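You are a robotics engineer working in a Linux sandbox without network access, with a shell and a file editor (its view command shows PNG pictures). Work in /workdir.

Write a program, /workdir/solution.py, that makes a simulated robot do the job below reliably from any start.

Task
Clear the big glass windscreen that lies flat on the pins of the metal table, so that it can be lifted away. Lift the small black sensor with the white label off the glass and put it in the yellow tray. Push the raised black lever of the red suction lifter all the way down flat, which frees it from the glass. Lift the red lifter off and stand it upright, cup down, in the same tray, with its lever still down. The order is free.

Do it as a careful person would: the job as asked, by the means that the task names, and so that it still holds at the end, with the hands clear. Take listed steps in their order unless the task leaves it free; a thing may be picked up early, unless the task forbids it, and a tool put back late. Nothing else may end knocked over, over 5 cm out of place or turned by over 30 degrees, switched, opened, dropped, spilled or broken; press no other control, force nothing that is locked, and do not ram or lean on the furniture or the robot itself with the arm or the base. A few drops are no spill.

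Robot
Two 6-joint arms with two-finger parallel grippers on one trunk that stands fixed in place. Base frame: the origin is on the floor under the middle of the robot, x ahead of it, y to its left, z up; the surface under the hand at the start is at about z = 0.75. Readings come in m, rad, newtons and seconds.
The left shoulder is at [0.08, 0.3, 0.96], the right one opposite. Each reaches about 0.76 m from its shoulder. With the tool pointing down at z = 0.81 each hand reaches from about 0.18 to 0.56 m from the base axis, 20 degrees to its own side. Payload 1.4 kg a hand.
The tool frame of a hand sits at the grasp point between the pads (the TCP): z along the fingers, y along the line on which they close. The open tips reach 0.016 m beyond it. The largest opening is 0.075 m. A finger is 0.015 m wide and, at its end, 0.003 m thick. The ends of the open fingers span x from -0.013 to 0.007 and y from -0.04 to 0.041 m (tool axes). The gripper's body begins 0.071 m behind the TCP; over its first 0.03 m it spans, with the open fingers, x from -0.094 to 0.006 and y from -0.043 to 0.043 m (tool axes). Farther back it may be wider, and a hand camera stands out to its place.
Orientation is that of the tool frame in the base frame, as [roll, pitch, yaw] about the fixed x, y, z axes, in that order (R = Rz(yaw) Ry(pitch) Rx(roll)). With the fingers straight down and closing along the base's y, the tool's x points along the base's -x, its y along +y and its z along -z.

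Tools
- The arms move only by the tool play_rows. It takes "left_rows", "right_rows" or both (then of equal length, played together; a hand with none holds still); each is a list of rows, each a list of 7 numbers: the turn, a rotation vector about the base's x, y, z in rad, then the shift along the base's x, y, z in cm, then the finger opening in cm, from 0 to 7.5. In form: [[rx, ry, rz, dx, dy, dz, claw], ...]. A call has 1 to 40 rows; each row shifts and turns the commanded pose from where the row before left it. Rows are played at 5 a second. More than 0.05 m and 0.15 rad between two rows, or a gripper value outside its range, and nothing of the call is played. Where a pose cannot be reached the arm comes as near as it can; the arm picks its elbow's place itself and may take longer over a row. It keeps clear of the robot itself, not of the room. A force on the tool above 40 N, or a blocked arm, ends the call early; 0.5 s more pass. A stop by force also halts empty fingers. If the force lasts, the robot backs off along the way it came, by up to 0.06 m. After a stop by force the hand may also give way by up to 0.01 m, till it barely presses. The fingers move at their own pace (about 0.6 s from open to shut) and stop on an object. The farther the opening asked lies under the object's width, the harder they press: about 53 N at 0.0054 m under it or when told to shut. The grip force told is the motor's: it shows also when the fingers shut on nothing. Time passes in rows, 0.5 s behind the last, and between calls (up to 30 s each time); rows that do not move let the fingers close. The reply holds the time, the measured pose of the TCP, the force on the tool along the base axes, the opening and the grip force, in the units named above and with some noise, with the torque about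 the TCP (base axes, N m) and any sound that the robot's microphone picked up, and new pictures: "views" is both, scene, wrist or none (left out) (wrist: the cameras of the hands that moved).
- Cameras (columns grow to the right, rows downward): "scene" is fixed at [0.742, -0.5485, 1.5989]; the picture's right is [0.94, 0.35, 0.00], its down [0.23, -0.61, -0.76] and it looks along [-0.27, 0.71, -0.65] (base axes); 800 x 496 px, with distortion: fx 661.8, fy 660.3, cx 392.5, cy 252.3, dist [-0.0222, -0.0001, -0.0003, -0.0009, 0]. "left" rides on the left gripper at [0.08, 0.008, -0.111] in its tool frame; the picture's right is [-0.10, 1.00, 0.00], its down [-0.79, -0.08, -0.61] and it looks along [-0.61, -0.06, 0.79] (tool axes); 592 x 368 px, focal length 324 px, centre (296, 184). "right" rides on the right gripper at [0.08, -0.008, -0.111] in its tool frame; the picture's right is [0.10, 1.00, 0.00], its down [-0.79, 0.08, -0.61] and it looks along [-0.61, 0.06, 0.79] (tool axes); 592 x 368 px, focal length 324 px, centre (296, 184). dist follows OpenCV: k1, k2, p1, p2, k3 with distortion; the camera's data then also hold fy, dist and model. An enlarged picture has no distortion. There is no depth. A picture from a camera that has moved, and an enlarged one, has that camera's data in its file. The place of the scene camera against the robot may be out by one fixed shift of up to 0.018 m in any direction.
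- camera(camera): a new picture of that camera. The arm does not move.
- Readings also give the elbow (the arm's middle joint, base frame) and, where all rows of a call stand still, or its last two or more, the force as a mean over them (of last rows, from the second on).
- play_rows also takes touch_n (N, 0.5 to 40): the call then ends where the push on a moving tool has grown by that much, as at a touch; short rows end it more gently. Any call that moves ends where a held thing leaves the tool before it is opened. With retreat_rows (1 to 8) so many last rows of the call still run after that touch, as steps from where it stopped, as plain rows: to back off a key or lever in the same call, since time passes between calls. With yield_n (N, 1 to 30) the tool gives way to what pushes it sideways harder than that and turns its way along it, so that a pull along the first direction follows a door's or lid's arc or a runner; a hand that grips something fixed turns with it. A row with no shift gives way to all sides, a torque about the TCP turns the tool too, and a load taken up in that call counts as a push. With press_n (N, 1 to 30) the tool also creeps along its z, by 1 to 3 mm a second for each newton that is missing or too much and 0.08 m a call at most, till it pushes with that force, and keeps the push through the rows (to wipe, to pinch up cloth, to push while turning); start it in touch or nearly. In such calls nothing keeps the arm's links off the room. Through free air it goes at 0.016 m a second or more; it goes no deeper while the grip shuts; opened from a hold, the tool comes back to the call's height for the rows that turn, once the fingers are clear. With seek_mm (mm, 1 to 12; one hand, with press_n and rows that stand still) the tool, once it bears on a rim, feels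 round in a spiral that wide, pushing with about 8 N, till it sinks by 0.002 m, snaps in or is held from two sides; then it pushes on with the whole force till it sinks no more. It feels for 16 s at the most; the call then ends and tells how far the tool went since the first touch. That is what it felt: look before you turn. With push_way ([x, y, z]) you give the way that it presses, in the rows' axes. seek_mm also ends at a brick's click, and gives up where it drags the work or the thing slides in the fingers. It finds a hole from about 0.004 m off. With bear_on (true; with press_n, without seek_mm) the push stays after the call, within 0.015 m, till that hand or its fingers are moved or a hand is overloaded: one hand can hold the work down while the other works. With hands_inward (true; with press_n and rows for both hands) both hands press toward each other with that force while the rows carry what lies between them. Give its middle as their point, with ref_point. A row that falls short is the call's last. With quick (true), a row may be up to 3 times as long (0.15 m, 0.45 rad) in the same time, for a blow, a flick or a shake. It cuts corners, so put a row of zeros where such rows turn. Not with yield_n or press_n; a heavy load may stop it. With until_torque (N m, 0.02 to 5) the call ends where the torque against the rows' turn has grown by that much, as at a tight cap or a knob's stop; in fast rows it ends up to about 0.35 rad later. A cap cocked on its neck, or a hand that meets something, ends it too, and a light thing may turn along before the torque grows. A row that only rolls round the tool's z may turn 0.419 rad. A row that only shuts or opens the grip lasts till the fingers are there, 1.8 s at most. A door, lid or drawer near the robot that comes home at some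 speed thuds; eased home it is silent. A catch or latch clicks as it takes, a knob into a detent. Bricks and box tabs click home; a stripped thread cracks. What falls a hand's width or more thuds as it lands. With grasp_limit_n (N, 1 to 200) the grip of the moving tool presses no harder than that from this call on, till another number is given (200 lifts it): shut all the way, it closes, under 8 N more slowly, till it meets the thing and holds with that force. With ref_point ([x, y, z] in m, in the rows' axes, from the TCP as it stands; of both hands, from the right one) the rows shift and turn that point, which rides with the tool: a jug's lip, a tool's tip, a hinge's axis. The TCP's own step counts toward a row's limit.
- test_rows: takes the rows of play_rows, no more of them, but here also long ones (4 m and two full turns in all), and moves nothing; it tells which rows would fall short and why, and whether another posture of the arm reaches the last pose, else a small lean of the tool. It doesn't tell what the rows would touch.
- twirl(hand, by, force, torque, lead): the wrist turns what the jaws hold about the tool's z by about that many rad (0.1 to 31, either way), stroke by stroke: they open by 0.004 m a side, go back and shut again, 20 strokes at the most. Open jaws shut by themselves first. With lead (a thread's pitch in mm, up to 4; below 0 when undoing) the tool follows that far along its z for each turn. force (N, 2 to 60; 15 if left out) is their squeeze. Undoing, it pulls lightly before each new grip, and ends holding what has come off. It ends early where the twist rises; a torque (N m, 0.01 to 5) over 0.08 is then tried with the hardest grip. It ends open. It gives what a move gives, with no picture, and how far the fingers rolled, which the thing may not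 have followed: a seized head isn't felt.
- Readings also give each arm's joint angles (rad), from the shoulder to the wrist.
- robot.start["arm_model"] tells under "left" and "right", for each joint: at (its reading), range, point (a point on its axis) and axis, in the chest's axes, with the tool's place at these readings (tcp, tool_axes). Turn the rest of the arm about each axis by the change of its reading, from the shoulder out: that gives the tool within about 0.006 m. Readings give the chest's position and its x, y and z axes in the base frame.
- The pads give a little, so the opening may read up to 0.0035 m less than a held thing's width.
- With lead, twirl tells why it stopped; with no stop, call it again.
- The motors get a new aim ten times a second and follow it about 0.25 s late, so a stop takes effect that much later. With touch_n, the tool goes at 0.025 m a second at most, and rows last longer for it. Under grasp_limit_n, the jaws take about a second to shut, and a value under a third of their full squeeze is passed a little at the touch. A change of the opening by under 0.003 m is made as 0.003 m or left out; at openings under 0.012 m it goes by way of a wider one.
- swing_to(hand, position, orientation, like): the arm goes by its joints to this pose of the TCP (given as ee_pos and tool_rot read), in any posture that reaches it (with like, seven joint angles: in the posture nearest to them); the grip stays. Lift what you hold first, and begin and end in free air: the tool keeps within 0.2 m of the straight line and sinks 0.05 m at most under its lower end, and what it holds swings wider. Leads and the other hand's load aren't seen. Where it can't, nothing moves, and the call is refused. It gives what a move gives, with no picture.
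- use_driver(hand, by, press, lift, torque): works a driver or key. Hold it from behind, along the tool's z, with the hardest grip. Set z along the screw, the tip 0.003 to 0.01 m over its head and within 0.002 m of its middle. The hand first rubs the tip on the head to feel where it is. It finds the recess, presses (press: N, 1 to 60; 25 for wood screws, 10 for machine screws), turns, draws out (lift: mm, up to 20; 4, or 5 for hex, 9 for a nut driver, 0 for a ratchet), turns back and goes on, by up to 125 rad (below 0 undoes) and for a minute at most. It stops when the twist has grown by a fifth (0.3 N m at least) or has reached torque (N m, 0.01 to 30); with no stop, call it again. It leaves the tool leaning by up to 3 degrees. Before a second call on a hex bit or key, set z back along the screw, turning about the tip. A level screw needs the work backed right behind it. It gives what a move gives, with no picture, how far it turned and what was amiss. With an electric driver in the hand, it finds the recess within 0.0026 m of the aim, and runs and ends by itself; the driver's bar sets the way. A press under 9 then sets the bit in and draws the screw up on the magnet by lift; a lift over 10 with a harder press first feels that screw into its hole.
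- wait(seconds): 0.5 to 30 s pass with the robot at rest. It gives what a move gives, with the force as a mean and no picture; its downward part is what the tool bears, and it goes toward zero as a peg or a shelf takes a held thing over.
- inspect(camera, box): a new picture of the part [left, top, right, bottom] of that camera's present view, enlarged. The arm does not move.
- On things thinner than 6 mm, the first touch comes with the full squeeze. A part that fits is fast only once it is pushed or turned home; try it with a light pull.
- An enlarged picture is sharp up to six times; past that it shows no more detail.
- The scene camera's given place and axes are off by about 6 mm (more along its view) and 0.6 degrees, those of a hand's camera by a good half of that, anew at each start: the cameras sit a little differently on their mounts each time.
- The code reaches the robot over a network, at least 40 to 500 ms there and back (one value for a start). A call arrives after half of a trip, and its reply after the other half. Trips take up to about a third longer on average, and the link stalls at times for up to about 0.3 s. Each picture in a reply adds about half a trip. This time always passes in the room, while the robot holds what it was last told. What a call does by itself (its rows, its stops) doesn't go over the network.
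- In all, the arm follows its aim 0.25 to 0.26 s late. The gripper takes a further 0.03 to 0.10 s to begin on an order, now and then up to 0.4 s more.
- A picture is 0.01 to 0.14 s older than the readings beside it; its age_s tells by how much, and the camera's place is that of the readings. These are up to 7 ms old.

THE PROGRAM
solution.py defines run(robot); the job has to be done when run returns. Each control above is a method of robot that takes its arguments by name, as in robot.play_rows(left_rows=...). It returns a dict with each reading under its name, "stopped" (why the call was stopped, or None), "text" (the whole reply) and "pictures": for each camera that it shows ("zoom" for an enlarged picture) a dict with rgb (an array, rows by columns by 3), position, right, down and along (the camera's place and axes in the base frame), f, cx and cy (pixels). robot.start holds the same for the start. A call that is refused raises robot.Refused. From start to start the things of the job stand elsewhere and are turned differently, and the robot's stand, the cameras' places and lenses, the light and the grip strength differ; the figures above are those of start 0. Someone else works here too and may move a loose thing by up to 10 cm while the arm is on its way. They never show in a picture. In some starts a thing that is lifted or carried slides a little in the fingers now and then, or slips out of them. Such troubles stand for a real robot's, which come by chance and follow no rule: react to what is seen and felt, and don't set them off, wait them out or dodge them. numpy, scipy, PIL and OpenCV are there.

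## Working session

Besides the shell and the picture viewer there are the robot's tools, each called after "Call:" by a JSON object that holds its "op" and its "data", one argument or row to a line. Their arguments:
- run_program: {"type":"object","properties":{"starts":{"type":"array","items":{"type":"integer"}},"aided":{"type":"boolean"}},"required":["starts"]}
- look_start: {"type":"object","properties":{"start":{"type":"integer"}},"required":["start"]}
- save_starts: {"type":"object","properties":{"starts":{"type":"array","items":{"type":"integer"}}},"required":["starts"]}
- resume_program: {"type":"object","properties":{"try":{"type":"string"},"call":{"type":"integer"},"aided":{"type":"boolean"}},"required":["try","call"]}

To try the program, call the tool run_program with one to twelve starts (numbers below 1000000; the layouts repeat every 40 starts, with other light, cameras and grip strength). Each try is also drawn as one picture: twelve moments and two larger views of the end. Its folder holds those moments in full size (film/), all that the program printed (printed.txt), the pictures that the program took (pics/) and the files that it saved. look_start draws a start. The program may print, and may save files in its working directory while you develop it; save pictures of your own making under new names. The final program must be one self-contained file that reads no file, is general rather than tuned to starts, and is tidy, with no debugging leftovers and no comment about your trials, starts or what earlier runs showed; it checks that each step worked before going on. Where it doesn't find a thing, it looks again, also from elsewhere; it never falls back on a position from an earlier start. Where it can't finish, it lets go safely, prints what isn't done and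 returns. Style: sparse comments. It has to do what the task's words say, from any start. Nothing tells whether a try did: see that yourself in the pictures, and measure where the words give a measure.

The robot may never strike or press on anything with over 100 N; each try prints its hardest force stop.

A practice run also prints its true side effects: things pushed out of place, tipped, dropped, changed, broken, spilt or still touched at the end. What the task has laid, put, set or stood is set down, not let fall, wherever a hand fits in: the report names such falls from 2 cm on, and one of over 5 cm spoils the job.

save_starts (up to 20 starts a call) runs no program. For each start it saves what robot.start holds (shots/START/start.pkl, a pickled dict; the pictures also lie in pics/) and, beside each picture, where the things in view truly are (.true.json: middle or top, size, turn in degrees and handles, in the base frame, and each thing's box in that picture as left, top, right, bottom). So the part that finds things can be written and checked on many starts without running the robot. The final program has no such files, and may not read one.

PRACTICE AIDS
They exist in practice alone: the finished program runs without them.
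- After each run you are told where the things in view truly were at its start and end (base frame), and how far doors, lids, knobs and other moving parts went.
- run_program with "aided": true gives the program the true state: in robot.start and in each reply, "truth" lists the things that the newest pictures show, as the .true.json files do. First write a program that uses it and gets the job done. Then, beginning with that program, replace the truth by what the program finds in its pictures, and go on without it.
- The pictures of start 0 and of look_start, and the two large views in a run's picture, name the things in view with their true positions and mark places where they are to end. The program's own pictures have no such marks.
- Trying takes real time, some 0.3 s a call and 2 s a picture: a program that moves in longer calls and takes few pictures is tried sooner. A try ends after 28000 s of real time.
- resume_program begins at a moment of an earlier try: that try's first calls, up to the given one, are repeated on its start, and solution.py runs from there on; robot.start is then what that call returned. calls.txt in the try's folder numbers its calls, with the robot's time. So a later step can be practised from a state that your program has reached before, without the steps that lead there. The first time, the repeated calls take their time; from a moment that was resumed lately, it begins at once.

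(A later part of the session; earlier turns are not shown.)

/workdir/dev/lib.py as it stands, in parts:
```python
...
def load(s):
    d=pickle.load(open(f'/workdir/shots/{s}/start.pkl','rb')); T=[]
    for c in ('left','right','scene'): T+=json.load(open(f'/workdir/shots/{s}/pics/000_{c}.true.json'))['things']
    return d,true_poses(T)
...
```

```bash
cd /workdir; grep "slide" runs/018_start41/events.txt | cut -c1-90 | sed -n '50,90p'; grep slide runs/018_start41/events.txt | grep -o " t[0-9]* l" | sort | uniq -c;  grep slide runs/018_start5/events.txt | grep -o " t[0-9]* l" | sort | uniq -c; python3 - <<'EOF'
import pickle
for r in ('018_start41','018_start5'):
    L=pickle.load(open(f'runs/{r}/log.pkl','rb'))
    print(L[30]['reply']['truth'][0]); print(L[30]['reply']['text'][:700])
EOF
```

```text
 79 230.0   slide [0 0 3] [ 611  -95 1006]  s [613 -94 983] y46 t2 l [ 620  106 1005] y0 t
 80 231.8   slide [1 0 2] [ 611  -95 1005]  s [613 -94 983] y46 t2 l [ 620  106 1005] y0 t
 81 235.0   slide [0 0 3] [ 592 -102 1006]  s [609 -96 983] y45 t2 l [ 620  106 1005] y0 t
 82 236.9   slide [ 0 -2 -3] [ 592 -104 1016]  s [609 -96 983] y45 t2 l [ 620  106 1005] y
 84 241.3   slide [ 0 -2  3] [ 599 -102 1006]  s [609 -96 983] y45 t2 l [ 620  106 1005] y
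 85 243.1   slide [ 0 -2  2] [ 598 -102 1005]  s [609 -96 983] y45 t2 l [ 620  106 1005] y
 86 246.5   slide [-1 -1  2] [ 617  -94 1005]  s [614 -93 983] y46 t2 l [ 620  106 1005] y
 87 248.4   slide [ 1 -2  0] [ 619  -95 1018]  s [614 -93 983] y46 t2 l [ 620  106 1005] y
 89 252.9   slide [ 0 -1  3] [ 611  -95 1006]  s [614 -93 983] y46 t2 l [ 620  106 1005] y
 90 254.8   slide [-1 -1 -1] [ 611  -94 1002]  s [614 -93 983] y46 t2 l [ 620  106 1005] y
 91 258.0   slide [-2 -1  0] [ 591 -102 1004]  s [614 -94 983] y46 t2 l [ 620  106 1005] y
 92 260.2   slide [-1 -2 -2] [ 592 -103 1016]  s [614 -94 983] y46 t2 l [ 620  106 1005] y
 94 264.6   slide [ 0 -2  3] [ 604 -100 1006]  s [614 -94 983] y46 t2 l [ 620  106 1005] y
 95 266.6   slide [ 0 -1  1] [ 604  -98 1004]  s [614 -94 983] y46 t2 l [ 620  106 1005] y
 96 270.0   slide [2 1 0] [ 625  -90 1003]  s [615 -93 983] y46 t2 l [ 620  106 1005] y0 t
 97 272.1   slide [ 0 -3 -2] [ 623  -94 1016]  s [615 -93 983] y46 t2 l [ 620  106 1005] y
100 279.1   slide [-1  0  5] [ 611  -94 1008]  s [615 -93 983] y46 t2 l [ 620  106 1005] y
101 280.9   slide [0 0 4] [ 612  -94 1007]  s [615 -93 983] y46 t2 l [ 620  106 1005] y0 t
102 284.3   slide [1 0 6] [ 594 -100 1009]  s [613 -94 983] y46 t2 l [ 620  106 1005] y0 t
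103 286.3   slide [ 0 -1 -2] [ 593 -102 1015]  s [612 -94 983] y46 t2 l [ 620  106 1005] y
105 290.7   slide [ 1 -1  6] [ 602  -99 1008]  s [612 -94 983] y46 t2 l [ 620  106 1005] y
106 292.5   slide [ 2 -1  5] [ 603  -99 1007]  s [612 -94 983] y46 t2 l [ 620  106 1005] y
107 295.9   slide [ 1 -1  4] [ 621  -92 1007]  s [617 -93 983] y46 t2 l [ 620  106 1005] y
108 297.8   slide [-1 -4  0] [ 619  -95 1017]  s [617 -93 983] y46 t2 l [ 620  106 1005] y
111 304.0   slide [1 0 5] [ 615  -93 1008]  s [617 -93 983] y46 t2 l [ 620  106 1005] y0 t
112 306.0   slide [1 2 2] [ 614  -92 1004]  s [617 -93 983] y46 t2 l [ 620  106 1005] y0 t
113 309.3   slide [0 0 2] [ 595 -100 1005]  s [617 -93 983] y46 t2 l [ 620  106 1005] y0 t
114 311.5   slide [-1 -1 -2] [ 594 -102 1015]  s [617 -93 983] y46 t2 l [ 620  106 1005] y
117 317.7   slide [0 0 5] [ 607  -96 1007]  s [617 -93 983] y46 t2 l [ 620  106 1005] y0 t
118 319.7   slide [0 0 2] [ 607  -96 1005]  s [617 -93 983] y46 t2 l [ 620  106 1005] y0 t
119 323.0   slide [2 0 3] [ 628  -89 1005]  s [617 -93 983] y46 t2 l [ 620  106 1005] y0 t
120 325.2   slide [ 0 -3 -3] [ 625  -93 1015]  s [617 -93 983] y46 t2 l [ 620  106 1005] y
122 332.4   slide [-2 -3  2] [ 611  -97 1002]  s [617 -93 983] y46 t2 l [ 620  106 1005] y
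123 334.2   slide [-2 -1  1] [ 612  -96 1002]  s [617 -93 983] y46 t2 l [ 620  106 1005] y
124 337.4   slide [ 0 -3  3] [ 594 -104 1003]  s [612 -95 983] y45 t2 l [ 620  106 1005] y
125 339.4   slide [-1 -3 -1] [ 594 -105 1014]  s [612 -95 983] y45 t2 l [ 620  106 1005] y
128 345.5   slide [1 0 3] [ 602  -99 1004]  s [612 -95 983] y45 t2 l [ 620  106 1005] y0 t
129 347.3   slide [0 0 1] [ 601  -99 1001]  s [612 -95 983] y45 t2 l [ 620  106 1005] y0 t
130 350.5   slide [ 1 -1  2] [ 620  -93 1002]  s [619 -93 983] y46 t2 l [ 620  106 1005] y
131 352.5   slide [ 2 -3 -3] [ 621  -95 1012]  s [618 -93 983] y46 t2 l [ 620  106 1005] y
134 358.6   slide [-1 -1  4] [ 613  -95 1004]  s [618 -93 983] y46 t2 l [ 620  106 1005] y
    128  t2 l
      1  t6 l
     92  t2 l
      4  t3 l
      1  t4 l
{'name': 'rain sensor', 'centre': [0.611, -0.094, 0.983], 'size': [0.046, 0.056, 0.022], 'yaw': 46.0, 'tilt': 2, 'foot_top_z': [0.97, 0.995]}
time_s: 95.9
left_ee_pos: [0.2829, 0.5823, 1.1271]
left_tool_rot: [-3.127, 1.295, -2.226]
left_force: [0.2, 0.3, 0.6]
left_ft_torque: [-0.01, 0.04, 0.02]
left_gripper_width: 0.075
left_grasp_force: 0.0
left_joint angles: [-0.904, -0.506, 0.0, 2.142, 0.211, 1.567, 0.003]
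left_elbow: [-0.0069, 0.215, 1.191]
right_ee_pos: [0.5892, -0.0971, 1.0214]
right_tool_rot: [-2.299, 0.056, -1.293]
right_force: [4.9, 2.8, 6.3]
right_ft_torque: [-0.02, -0.09, 0.07]
right_gripper_width: 0.0
right_grasp_force: 44.2
right_joint angles: [0.475, 0.48, 0.0, 1.372, 0.45, 1.682, -1.396]
right_elbow: [0.1861, -0.2349, 1.194]
right joints allow a turn about the tool's z of: [3.491, -0.524]
chest position: [-0.0001, 0
{'name': 'rain sensor', 'centre': [0.673, -0.149, 0.983], 'size': [0.046, 0.056, 0.022], 'yaw': 48.0, 'tilt': 2, 'foot_top_z': [0.97, 0.995]}
time_s: 107.0
left_ee_pos: [0.2821, 0.5827, 1.1262]
left_tool_rot: [-3.136, 1.295, -2.229]
left_force: [0.3, 0.5, 0.1]
left_mean force: [0.56, 0.72, 0.53]
left_ft_torque: [-0.04, 0.02, -0.01]
left_gripper_width: 0.075
left_grasp_force: 0.1
left_joint angles: [-0.902, -0.508, 0.0, 2.145, 0.209, 1.576, 0.003]
left_elbow: [-0.0069, 0.2151, 1.1909]
right_ee_pos: [0.6717, -0.1533, 1.0118]
right_tool_rot: [-2.37, 0.07, -1.401]
right_force: [14.8, 4.7, 4.0]
right_mean force: [12.54, 4.22, 3.61]
right_ft_torque: [-0.02, 0.12, 0.06]
right_gripper_width: 0.0
right_grasp_force: 40.8
right_joint angles: [0.319, 0.857, 0.0, 0.74, 0.773, 1.625, -1.415]
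right_elbow: [0.2678, -0.231, 1.133]
right joints all
```

```bash
cd /workdir; ls; ls dev dev/src; cat dev/build.sh; wc -l dev/src/*; cat dev/src/1_geometry.py dev/src/2_vision.py
```

```text
dev
pics
runs
shots
solution.py
start0
dev:
build.sh
cal.pkl
cal1.py
cal2.py
cal3.py
cal4.py
cal5.py
common.py
debug.py
e1.py
e2.py
e3.py
e4.py
e5.py
e6.py
e7.py
e8.py
env0.py
envguess.py
fitshape.py
fr.py
k2.py
k3.py
k4.py
k5.py
k6.py
k7.py
kin.py
lib.py
m.png
m2.png
mont.py
o0.png
o1.png
o2.png
o3.png
o4.png
p1.py
p2.py
pics.py
s1.py
sheet0.png
sheet1.png
sheet2.png
sheet3.png
src
src_v0
t1.py
tab.py
tips0.py
tips1.py
truth.py
v1.py
v2.py
v3.py
vis.py
x1.py

dev/src:
1_geometry.py
2_vision.py
3_belief.py
4_room.py
5_arm.py
6_plans.py
7_job.py
#!/bin/sh
cd /workdir; cat dev/src/*.py > solution.py
[ "$1" = final ] || cat dev/debug.py >> solution.py
python3 -c "import solution" && wc -l solution.py
  143 dev/src/1_geometry.py
  288 dev/src/2_vision.py
  184 dev/src/3_belief.py
  109 dev/src/4_room.py
  114 dev/src/5_arm.py
  261 dev/src/6_plans.py
  300 dev/src/7_job.py
 1399 total
"""Clears the windscreen: the sensor and the released suction lifter go into the yellow tray."""
from collections import namedtuple

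import cv2
import numpy as np
from scipy.ndimage import binary_fill_holes
from scipy.optimize import least_squares
from scipy.sparse.csgraph import dijkstra
from scipy.spatial.transform import Rotation

DEG = np.pi / 180
X, Y, Z = 0, 1, 2


class Setback(Exception):
    """A step did not work out."""


# ---------------------------------------------------------------- poses (4 x 4, with any leading axes)

def turn(axis, angle):
    T = np.zeros(np.shape(angle) + (4, 4))
    i, j = (axis + 1) % 3, (axis + 2) % 3
    T[..., axis, axis] = T[..., 3, 3] = 1
    T[..., i, i] = T[..., j, j] = np.cos(angle)
    T[..., j, i] = np.sin(angle)
    T[..., i, j] = -np.sin(angle)
    return T


def shift(x=0.0, y=0.0, z=0.0):
    p = np.stack(np.broadcast_arrays(x, y, z), -1)
    T = np.tile(np.eye(4), p.shape[:-1] + (1, 1))
    T[..., :3, 3] = p
    return T


def position(T):
    return T[..., :3, 3]


def heading(T):
    return np.arctan2(T[..., 1, 0], T[..., 0, 0])


def tilt(T):
    return np.arccos(np.clip(T[..., 2, 2], -1, 1))


def inverse(T):
    return np.linalg.inv(T)


def apply(T, points):
    return points @ np.swapaxes(T[..., :3, :3], -1, -2) + T[..., None, :3, 3]


def placed(T, point, local=(0, 0, 0)):
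    """T's orientation, with its point `local` at `point`."""
    offset = np.asarray(point) - (position(T) + np.einsum('...ij,...j->...i', T[..., :3, :3], local))
    return shift(*np.moveaxis(offset, -1, 0)) @ T


def twist(v):
    """The pose for [rotation vector, shift]."""
    T = shift(*np.moveaxis(v[..., 3:], -1, 0))
    T[..., :3, :3] = Rotation.from_rotvec(v[..., :3]).as_matrix()
    return T


def untwist(T):
    return np.concatenate([Rotation.from_matrix(T[..., :3, :3]).as_rotvec(), position(T)], -1)


def pointing(azimuth, lean, roll=0.0):
    """Fingers leaning from straight down toward `azimuth`."""
    return turn(Z, azimuth) @ turn(Y, np.pi - lean) @ turn(Z, roll)


def raised(T, height):
    return shift(z=height) @ T


def line(A, B, n=12):
    s = np.linspace(0, 1, n)[:, None]
    turned = A @ twist(s * untwist(inverse(A) @ B) * [1, 1, 1, 0, 0, 0])
    return placed(turned, position(A) + s * (position(B) - position(A)))


def grid(*axes):
    return [a.ravel() for a in np.meshgrid(*axes, indexing='ij')]


# ---------------------------------------------------------------- kinematics

UPPER_ARM, FOREARM, WRIST, ELBOW_CRANK = 0.264, 0.25224, 0.0738, 0.2402
JOINT_AXES = (Z, Y, Y, Y, X, Z)
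JOINT_PLACES = (shift(), shift(x=0.02), shift(z=UPPER_ARM), shift(z=FOREARM), shift(z=WRIST), shift())
TOOL = shift(0.0441, 0, 0.1667)
JOINT_LOW = np.array([-2.4, -1.4, 0.1, -1.22, -1.4, -1.87])
JOINT_HIGH = np.array([2.4, 1.95, 2.76, 1.7, 1.4, 1.87])


def forward(base, q):
    """The frames of the six joints and of the tool."""
    frames = [base]
    for k, (axis, place) in enumerate(zip(JOINT_AXES, JOINT_PLACES)):
        frames.append(frames[-1] @ place @ turn(axis, q[..., k]))
    return frames[1:] + [frames[-1] @ TOOL]


def backward(base, T):
    """Joint angles for a tool pose; the elbow comes out straight where the pose is too far."""
    W = inverse(base) @ T @ inverse(TOOL)
    swing = np.arctan2(W[..., 1, 3], W[..., 0, 3])
    M = turn(Z, -swing) @ W
    pitch = np.arctan2(M[..., 0, 2], M[..., 2, 2]) % (2 * np.pi)
    out, up = M[..., 0, 3] - 0.02 - WRIST * np.sin(pitch), M[..., 2, 3] - WRIST * np.cos(pitch)
    elbow = np.arccos(np.clip((out ** 2 + up ** 2 - UPPER_ARM ** 2 - FOREARM ** 2) / (2 * UPPER_ARM * FOREARM), -1, 1))
    shoulder = np.arctan2(out, up) - np.arctan2(FOREARM * np.sin(elbow), UPPER_ARM + FOREARM * np.cos(elbow))
    yaw = -np.arcsin(np.clip(M[..., 1, 2], -1, 1))
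    return np.stack([swing, shoulder, elbow, pitch - shoulder - elbow, yaw, np.arctan2(M[..., 1, 0], M[..., 1, 1])], -1)


def leverage(frames, local):
    """Joint torques for one newton that hangs from a point of the tool."""
    point = position(frames[-1] @ shift(*local))
    return np.stack([-np.cross(F[..., :3, axis], point - position(F))[..., 2]
                     for F, axis in zip(frames, JOINT_AXES)], -1)


def slack(q):
    return np.minimum(q - JOINT_LOW, JOINT_HIGH - q).min(-1)


def joint_angles(reply, side):
    q, sign = np.array(reply[side + '_joint angles']), 1 if side == 'right' else -1
    return np.array([sign * q[0], q[1], q[3] - ELBOW_CRANK, q[4] + ELBOW_CRANK, sign * (q[5] - np.pi / 2), sign * q[6]])


def arm_base(start, side):
    points = np.array(start['arm_model'][side]['point']) + start['chest position']
    return shift(points[0, X], points[0, Y], points[1, Z])


# ---------------------------------------------------------------- the things' shapes (origin: middle of the foot)

TABLE_TOP, TRAY_FLOOR = 0.75, 0.004
TRAY_HALF, TRAY_HEIGHT, TRAY_WALL = np.array([0.1, 0.08]), 0.035, 0.004
SENSOR_HALF, SENSOR_HEIGHT = np.array([0.023, 0.028]), 0.022
CUP_RADIUS, BAR_HEIGHT, BAR_RADIUS, BAR_HALF = 0.059, 0.0858, 0.0107, 0.0565
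PIVOT_HEIGHT, LEVER_LENGTH, LEVER_RAISED = 0.0354, 0.072, 52 * DEG
LIFTER_SEAT, GLASS_SLOPE, GLASS_CURVE, GLASS_EDGE = 0.9568, 0.1, 0.13, -0.09


def ring(radius, z, n=32):
    a = np.arange(n) * 2 * np.pi / n
    return np.c_[radius * np.cos(a), radius * np.sin(a), np.full(n, z)]


def corners(middle, half):
    return np.transpose(grid(*[(-1, 1)] * 3)) * half + middle


LIFTER_RED = [np.vstack([ring(0.058, 0.0035), ring(0.0546, 0.013), ring(0.0346, 0.0198), ring(0.012, 0.026)]),
              np.vstack([ring(BAR_RADIUS, y, 20) for y in (-BAR_HALF, BAR_HALF)])[:, [0, 2, 1]] + [0, 0, BAR_HEIGHT],
              *(corners([0, y, 0.05], [0.0079, 0.0055, 0.036]) for y in (-0.0488, 0.0488))]
TRAY_YELLOW = [np.vstack([ring(0.009, 0, 16) + c
                          for c in corners([0, 0, TRAY_HEIGHT / 2], [*TRAY_HALF - 0.009, TRAY_HEIGHT / 2])])]


def glass_height(y):
    """Along the glass, from where the lifter first stood."""
    y = np.maximum(y, -GLASS_SLOPE / GLASS_CURVE / 2)
    return LIFTER_SEAT - GLASS_SLOPE * y - GLASS_CURVE * y ** 2


def sensor_face(x, y):
    """Brightness of the sensor's top: a white label with a line of print, a blue dot, black round them."""
    label = np.clip(0.5 + np.minimum(0.0173 - np.abs(x), 0.011 - np.abs(y - 0.0105)) / 0.001, 0, 1)
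    dot = np.clip(0.5 + (0.0067 - np.hypot(x, y + 0.0127)) / 0.001, 0, 1)
    return label + 0.35 * dot - 0.45 * ((np.abs(x) < 0.014) & (np.abs(y - 0.0105) < 0.0038))


# ---------------------------------------------------------------- pictures

# quality: how well a pose explains the picture; extent: whether enough of the thing shows to rule out other poses
Fit = namedtuple('Fit', 'quality extent pose left jacobian', defaults=[-1, 1, None, None, None])


def blur(image, sigma):
    return cv2.GaussianBlur(image.astype(np.float32), (0, 0), sigma)


def given_pose(picture):
    T = shift(*picture['position'])
    T[:3, :3] = Rotation.from_matrix(np.array([picture['right'], picture['down'], picture['along']]).T).as_matrix()
    return T


class View:
    """A picture, and its camera's pose as a function of the filter's state. Points are in camera axes."""

    def __init__(self, picture, pose, free=True):
        self.rgb, self.pose, self.f = np.asarray(picture['rgb']), pose, float(picture['f'])
        self.free = np.broadcast_to(free, self.rgb.shape[:2])
        self.K = np.array([[self.f, 0, picture['cx'] - 0.5], [0, picture.get('fy', self.f), picture['cy'] - 0.5], [0, 0, 1]])
        self.dist = np.array(picture.get('dist', np.zeros(5)), float)

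    def flat(self, points):
        return self.f * points[..., :2] / np.maximum(points[..., 2:], 0.01)

    def unbent(self, pixels):
        return self.f * cv2.undistortPoints(pixels.reshape(-1, 1, 2).astype(float), self.K, self.dist).reshape(-1, 2)

    def pixels(self, points):
        x, y = np.moveaxis(np.clip(self.flat(points) / self.f, -1.5, 1.5), -1, 0)
        k1, k2, p1, p2, k3 = self.dist
        r = x * x + y * y
        gain = 1 + r * (k1 + r * (k2 + r * k3)) + 2 * (p1 * y + p2 * x)
        return np.stack([x * gain + p2 * r, y * gain + p1 * r], -1) * np.diag(self.K)[:2] + self.K[:2, 2]

    def sample(self, image, points):
        return cv2.remap(image, self.pixels(points).astype(np.float32), None, cv2.INTER_LINEAR)

    def cover(self, parts, T):
        image = np.zeros(self.rgb.shape[:2], np.uint8)
        for part in parts:
            cv2.fillConvexPoly(image, cv2.convexHull(self.pixels(apply(T, part)).round().astype(np.int32)), 1)
        return image > 0


def edge_points(mask):
    fine = cv2.resize(blur(mask, 0.7), None, fx=3, fy=3) > 0.5
    contours = [c[:, 0] for c in cv2.findContours(fine.astype(np.uint8), cv2.RETR_LIST, cv2.CHAIN_APPROX_NONE)[0]]
    points = np.vstack([c for c in contours if len(c) > 60] + [np.zeros((0, 2))]) / 3 - 1 / 3
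    return points[((points > 1) & (points < np.array(mask.shape[::-1]) - 2)).all(1)]


def outside(view, parts, T, points):
    """How far picture points lie outside the outline of convex parts."""
    distances = []
    for part in parts:
        flat = view.flat(apply(T, part))
        hull = flat[cv2.convexHull(flat.astype(np.float32), returnPoints=False).ravel()]
        normals = (np.roll(hull, -1, 0) - hull)[:, ::-1] * [1, -1]
        normals /= np.linalg.norm(normals, axis=1, keepdims=True) + 1e-12
        distances.append((points @ normals.T - (hull * normals).sum(1)).max(1))
    return np.min(distances, 0)


def fit_pose(residual, T, prior, scales):
    """Refines the pose T in camera axes. Returns it with the residuals and their Jacobian there."""
    for scale in scales:
        result = least_squares(lambda v: np.r_[residual(T @ twist(v), scale), prior(T @ twist(v))], np.zeros(6),
                               x_scale=[0.03] * 3 + [0.002] * 3, max_nfev=15, xtol=1e-4, ftol=1e-4,
                               jac=lambda v: slopes(lambda P: np.r_[residual(P, scale), prior(P)], T, v))
        T = T @ twist(result.x)
    return T, residual(T, scales[-1]), slopes(lambda P: residual(P, scales[-1]), T, np.zeros(6))


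def slopes(function, T, v):
    steps = np.diag([2e-3] * 3 + [1e-4] * 3)
    here = function(T @ twist(v))
    return np.stack([(function(P) - here) / step for P, step in zip(T @ twist(v + steps), np.diag(steps))], 1)


class Coloured:
    """A thing known by the outline of its coloured parts."""
    cell, yaws, two_way = 0.004, np.arange(0, 180, 10) * DEG, True

    def evidence(self, view):
        may_hide = (view.rgb.max(2) < 70) | LIFTER.mask(view)
        return np.where(self.mask(view), 1, np.where(may_hide, 0, -0.6)).astype(np.float32)

    def match(self, plans, x, y):
        return sum(cv2.filter2D(plan, -1, kernel.astype(np.float32) / np.abs(kernel).sum())
                   for plan, kernel in zip(plans, self.kernels(x, y))) / len(plans)

    def fit(self, view, T, prior):
        near = view.cover(self.parts, T)
        _, labels = cv2.connectedComponents(self.mask(view, near).astype(np.uint8))
        mask = self.whole(np.isin(labels, labels[near & (labels > 0)]))
        points = edge_points(mask)
        columns, rows = points.round().astype(int).T
        points = points[blur(view.free, 2)[rows, columns] > 0.95]
        length = len(points) / 3
        if length < 40:
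            return Fit()
        points = view.unbent(points[::1 + len(points) // 300])
        grain = max(1.0, 0.0006 * view.f / T[2, 3])

        def residual(P, scale):
            d = outside(view, self.parts, P, points) / (scale * grain)
            return np.sign(d) * np.sqrt(np.log1p(d * d)) * np.sqrt(40 / len(d))

        T, left, jacobian = fit_pose(residual, T, prior, (12, 4, 1))
        d = outside(view, self.parts, T, points) / grain
        covered = view.cover(self.parts, T) & view.free
        filled = mask[covered].sum() / max(1, (covered & (self.evidence(view) != 0)).sum())
        outline = np.mean(np.abs(d) < 1.5) * length / (self.girth * view.f / T[2, 3])
        quality = min(filled / 0.7, 1) * (1 - 2 * np.mean(d > 3)) * min(1, 2 * np.mean(np.abs(d) < 1.5))
        return Fit(quality, min(outline / 0.6, 1), T, left, jacobian)


class Lifter(Coloured):
    name, parts, girth, layers, radius = 'lifter', LIFTER_RED, 0.55, (0.012, BAR_HEIGHT), 0.085
    marks = np.vstack([ring(0.055, 0.01, 10), [(0, y, BAR_HEIGHT) for y in (-BAR_HALF, -0.02, 0.02, BAR_HALF)]])

    def mask(self, view, near=None):
        r, g, b = np.moveaxis(blur(view.rgb, 0.7), -1, 0)
        excess = r - np.maximum(g, b)
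        core = (excess > 0.42 * r) & (r > 50)
        if near is None or not (core & near).any():
            return core
        return (excess > 0.5 * np.median(excess[core & near])) & (excess > 0.3 * r)

    def whole(self, mask):
        return mask

    def kernels(self, x, y):
        r, along = np.hypot(x, y), np.abs(y) < BAR_HALF
        return [(r < 0.055) - 1.0 * ((r > 0.066) & (r < 0.084)),
                along * ((np.abs(x) < 0.01) - 0.4 * ((np.abs(x) > 0.016) & (np.abs(x) < 0.032)))]


class Tray(Coloured):
    name, parts, girth, layers, radius = 'tray', TRAY_YELLOW, 0.65, (TRAY_HEIGHT / 2,), 0.18
    marks = np.array([(x, y, TRAY_HEIGHT) for x in (-0.1, -0.03, 0.03, 0.1) for y in (-0.08, 0, 0.08) if y or abs(x) == 0.1])

    def mask(self, view, near=None):
        r, g, b = np.moveaxis(blur(view.rgb, 0.7), -1, 0)
        core = (b < 0.5 * g) & (g > 0.55 * r) & (g < 0.98 * r) & (r > 40)
        if near is None or not (core & near).any():
            return core
        return core & (b < min(0.5, np.median((b / np.maximum(g, 1))[core & near]) + 0.25) * g)

    def whole(self, mask):
        return binary_fill_holes(mask)

    def kernels(self, x, y):
        beyond = np.maximum(np.abs(x) - TRAY_HALF[0], np.abs(y) - TRAY_HALF[1])
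        return [(beyond < 0) - 1.0 * ((beyond > 0.012) & (beyond < 0.04))]


class Sensor:
    """Known by the pattern on its top."""
    name, layers, radius = 'sensor', (SENSOR_HEIGHT,), 0.036
    cell, yaws, two_way = 0.002, np.arange(0, 360, 12) * DEG, False
    marks = ring(0.027, SENSOR_HEIGHT, 8)

    def evidence(self, view):
        return blur(view.rgb[..., 2], 0.6)

    def match(self, plans, x, y):
        face = blur(sensor_face(x, y), 0.7)
        top = ((np.abs(x) < SENSOR_HALF[0]) & (np.abs(y) < SENSOR_HALF[1])).astype(np.float32)
        top /= top.sum()
        face = top * (face - (top * face).sum()) / np.sqrt((top * face ** 2).sum() - (top * face).sum() ** 2)
        spread = cv2.filter2D(plans[0] ** 2, -1, top) - cv2.filter2D(plans[0], -1, top) ** 2
        return cv2.filter2D(plans[0], -1, face) / np.sqrt(np.maximum(spread, 0) + 50)

    def fit(self, view, T, prior):
        x, y = np.meshgrid(np.arange(-27, 28) * 0.001, np.arange(-32, 33) * 0.001)
        points, face = np.dstack([x, y, np.full_like(x, SENSOR_HEIGHT)]), sensor_face(x, y)
        inner = (np.abs(x) < 0.0205) & (np.abs(y) < 0.0255)
        pixel = 1000 * T[2, 3] / view.f
        image = blur(view.rgb[..., 2], max(0.5, 0.4 / pixel))

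        def standard(values, sigma):
            values = (blur(values * inner, sigma) / (blur(inner, sigma) + 1e-6))[inner].astype(float)
            return (values - values.mean()) / (values.std() + 1e-3)

        def residual(P, scale):
            seen = standard(view.sample(image, apply(P, points)), scale)
            return (seen - standard(face, np.hypot(scale, 0.8 * pixel))) * 14 / np.sqrt(inner.sum()) * min(3, 2 / pixel)

        T, left, jacobian = fit_pose(residual, T, prior, (3, 1))
        likeness = np.mean(standard(view.sample(image, apply(T, points)), 1.5) * standard(face, np.hypot(1.5, 0.8 * pixel)))
        return Fit((likeness - 0.86) / 0.12, 1, T, left, jacobian)


LIFTER, TRAY, SENSOR = Lifter(), Tray(), Sensor()


def search(thing, view, camera, ground, count=3):
    """The likeliest places (x, y, yaw) of a thing; ground(x, y) is its support's height, or nan where it can't be."""
    x, y = np.meshgrid(np.arange(0.05, 1.05, thing.cell), np.arange(-0.9, 0.7, thing.cell))
    z = ground(x, y)
    rows, columns = np.isfinite(z).any(1), np.isfinite(z).any(0)
    x, y, z = (a[rows][:, columns] for a in (x, y, z))
    evidence, possible = thing.evidence(view), np.isfinite(z)
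    z = np.where(possible, z, np.nanmean(z))
    plans = [view.sample(evidence, apply(inverse(camera), np.dstack([x, y, z + height]))) for height in thing.layers]
    n = int(thing.radius / thing.cell)
    u, v = np.meshgrid(*[np.arange(-n, n + 1) * thing.cell] * 2)
    scores = np.array([thing.match(plans, u * np.cos(a) + v * np.sin(a), v * np.cos(a) - u * np.sin(a))
                       for a in thing.yaws])
    best, places = np.where(possible, scores.max(0), -1), []
    while len(places) < count and best.max() > (0.8 * places[0][0] if places else 0.1):
        i = np.unravel_index(best.argmax(), best.shape)
        places.append((best[i], x[i], y[i], thing.yaws[scores[:, i[0], i[1]].argmax()]))
        best[np.hypot(x - x[i], y - y[i]) < thing.radius / 2] = -1
    return [place[1:] for place in places]


def lever_angle(view, T):
    """The angle at which the lever best explains the dark patch on the red lifter at T."""
    red = view.cover(LIFTER_RED, T)
    darkness = np.where(LIFTER.mask(view, red), -1, 1) * (red & view.free)
    lever, angles = corners([-LEVER_LENGTH / 2, 0, 0], [LEVER_LENGTH / 2, 0.013, 0.003]), np.linspace(0, LEVER_RAISED, 9)
    return angles[np.argmax([darkness[view.cover([lever], T @ shift(z=PIVOT_HEIGHT) @ turn(Y, a))].sum() for a in angles])]


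def fingertips(rgb, side):
    """The pixels of the two open fingertips, from the best match of their outline."""
    outline = np.array([[-33, 38], [-17, 18], [-3.2, 0.6], [0, 0], [2.8, 0.8], [6.6, 18], [4.5, 48]])
    light = np.log(blur(rgb.mean(2), 0.8) + 12)
    gx, gy = cv2.Sobel(light, -1, 1, 0) / 8, cv2.Sobel(light, -1, 0, 1) / 8
    roll, tips = turn(Z, -0.1 if side == 'left' else 0.1)[:2, :2], []
    for mirror, column in ((1, 175), (-1, 347)):
        points, score = (outline * [mirror, 1]) @ roll.T, 0
            length = np.linalg.norm(b - a)
            across = np.tanh(mirror * (gx * (b - a)[1] - gy * (b - a)[0]) / length / 0.1).astype(np.float32)
            for u, v in np.linspace(a, b, 20):
                score = score + np.clip(length, 7, 20) * cv2.getRectSubPix(across, (70, 70), (column + 34.5 + u, 149.5 + v))
        score = cv2.resize(score, None, fx=5, fy=5, interpolation=cv2.INTER_CUBIC)
        v, u = np.unravel_index(score.argmax(), score.shape)
        tips.append([column + (u - 2) / 5, 115 + (v - 2) / 5])
    return np.array(tips)
```

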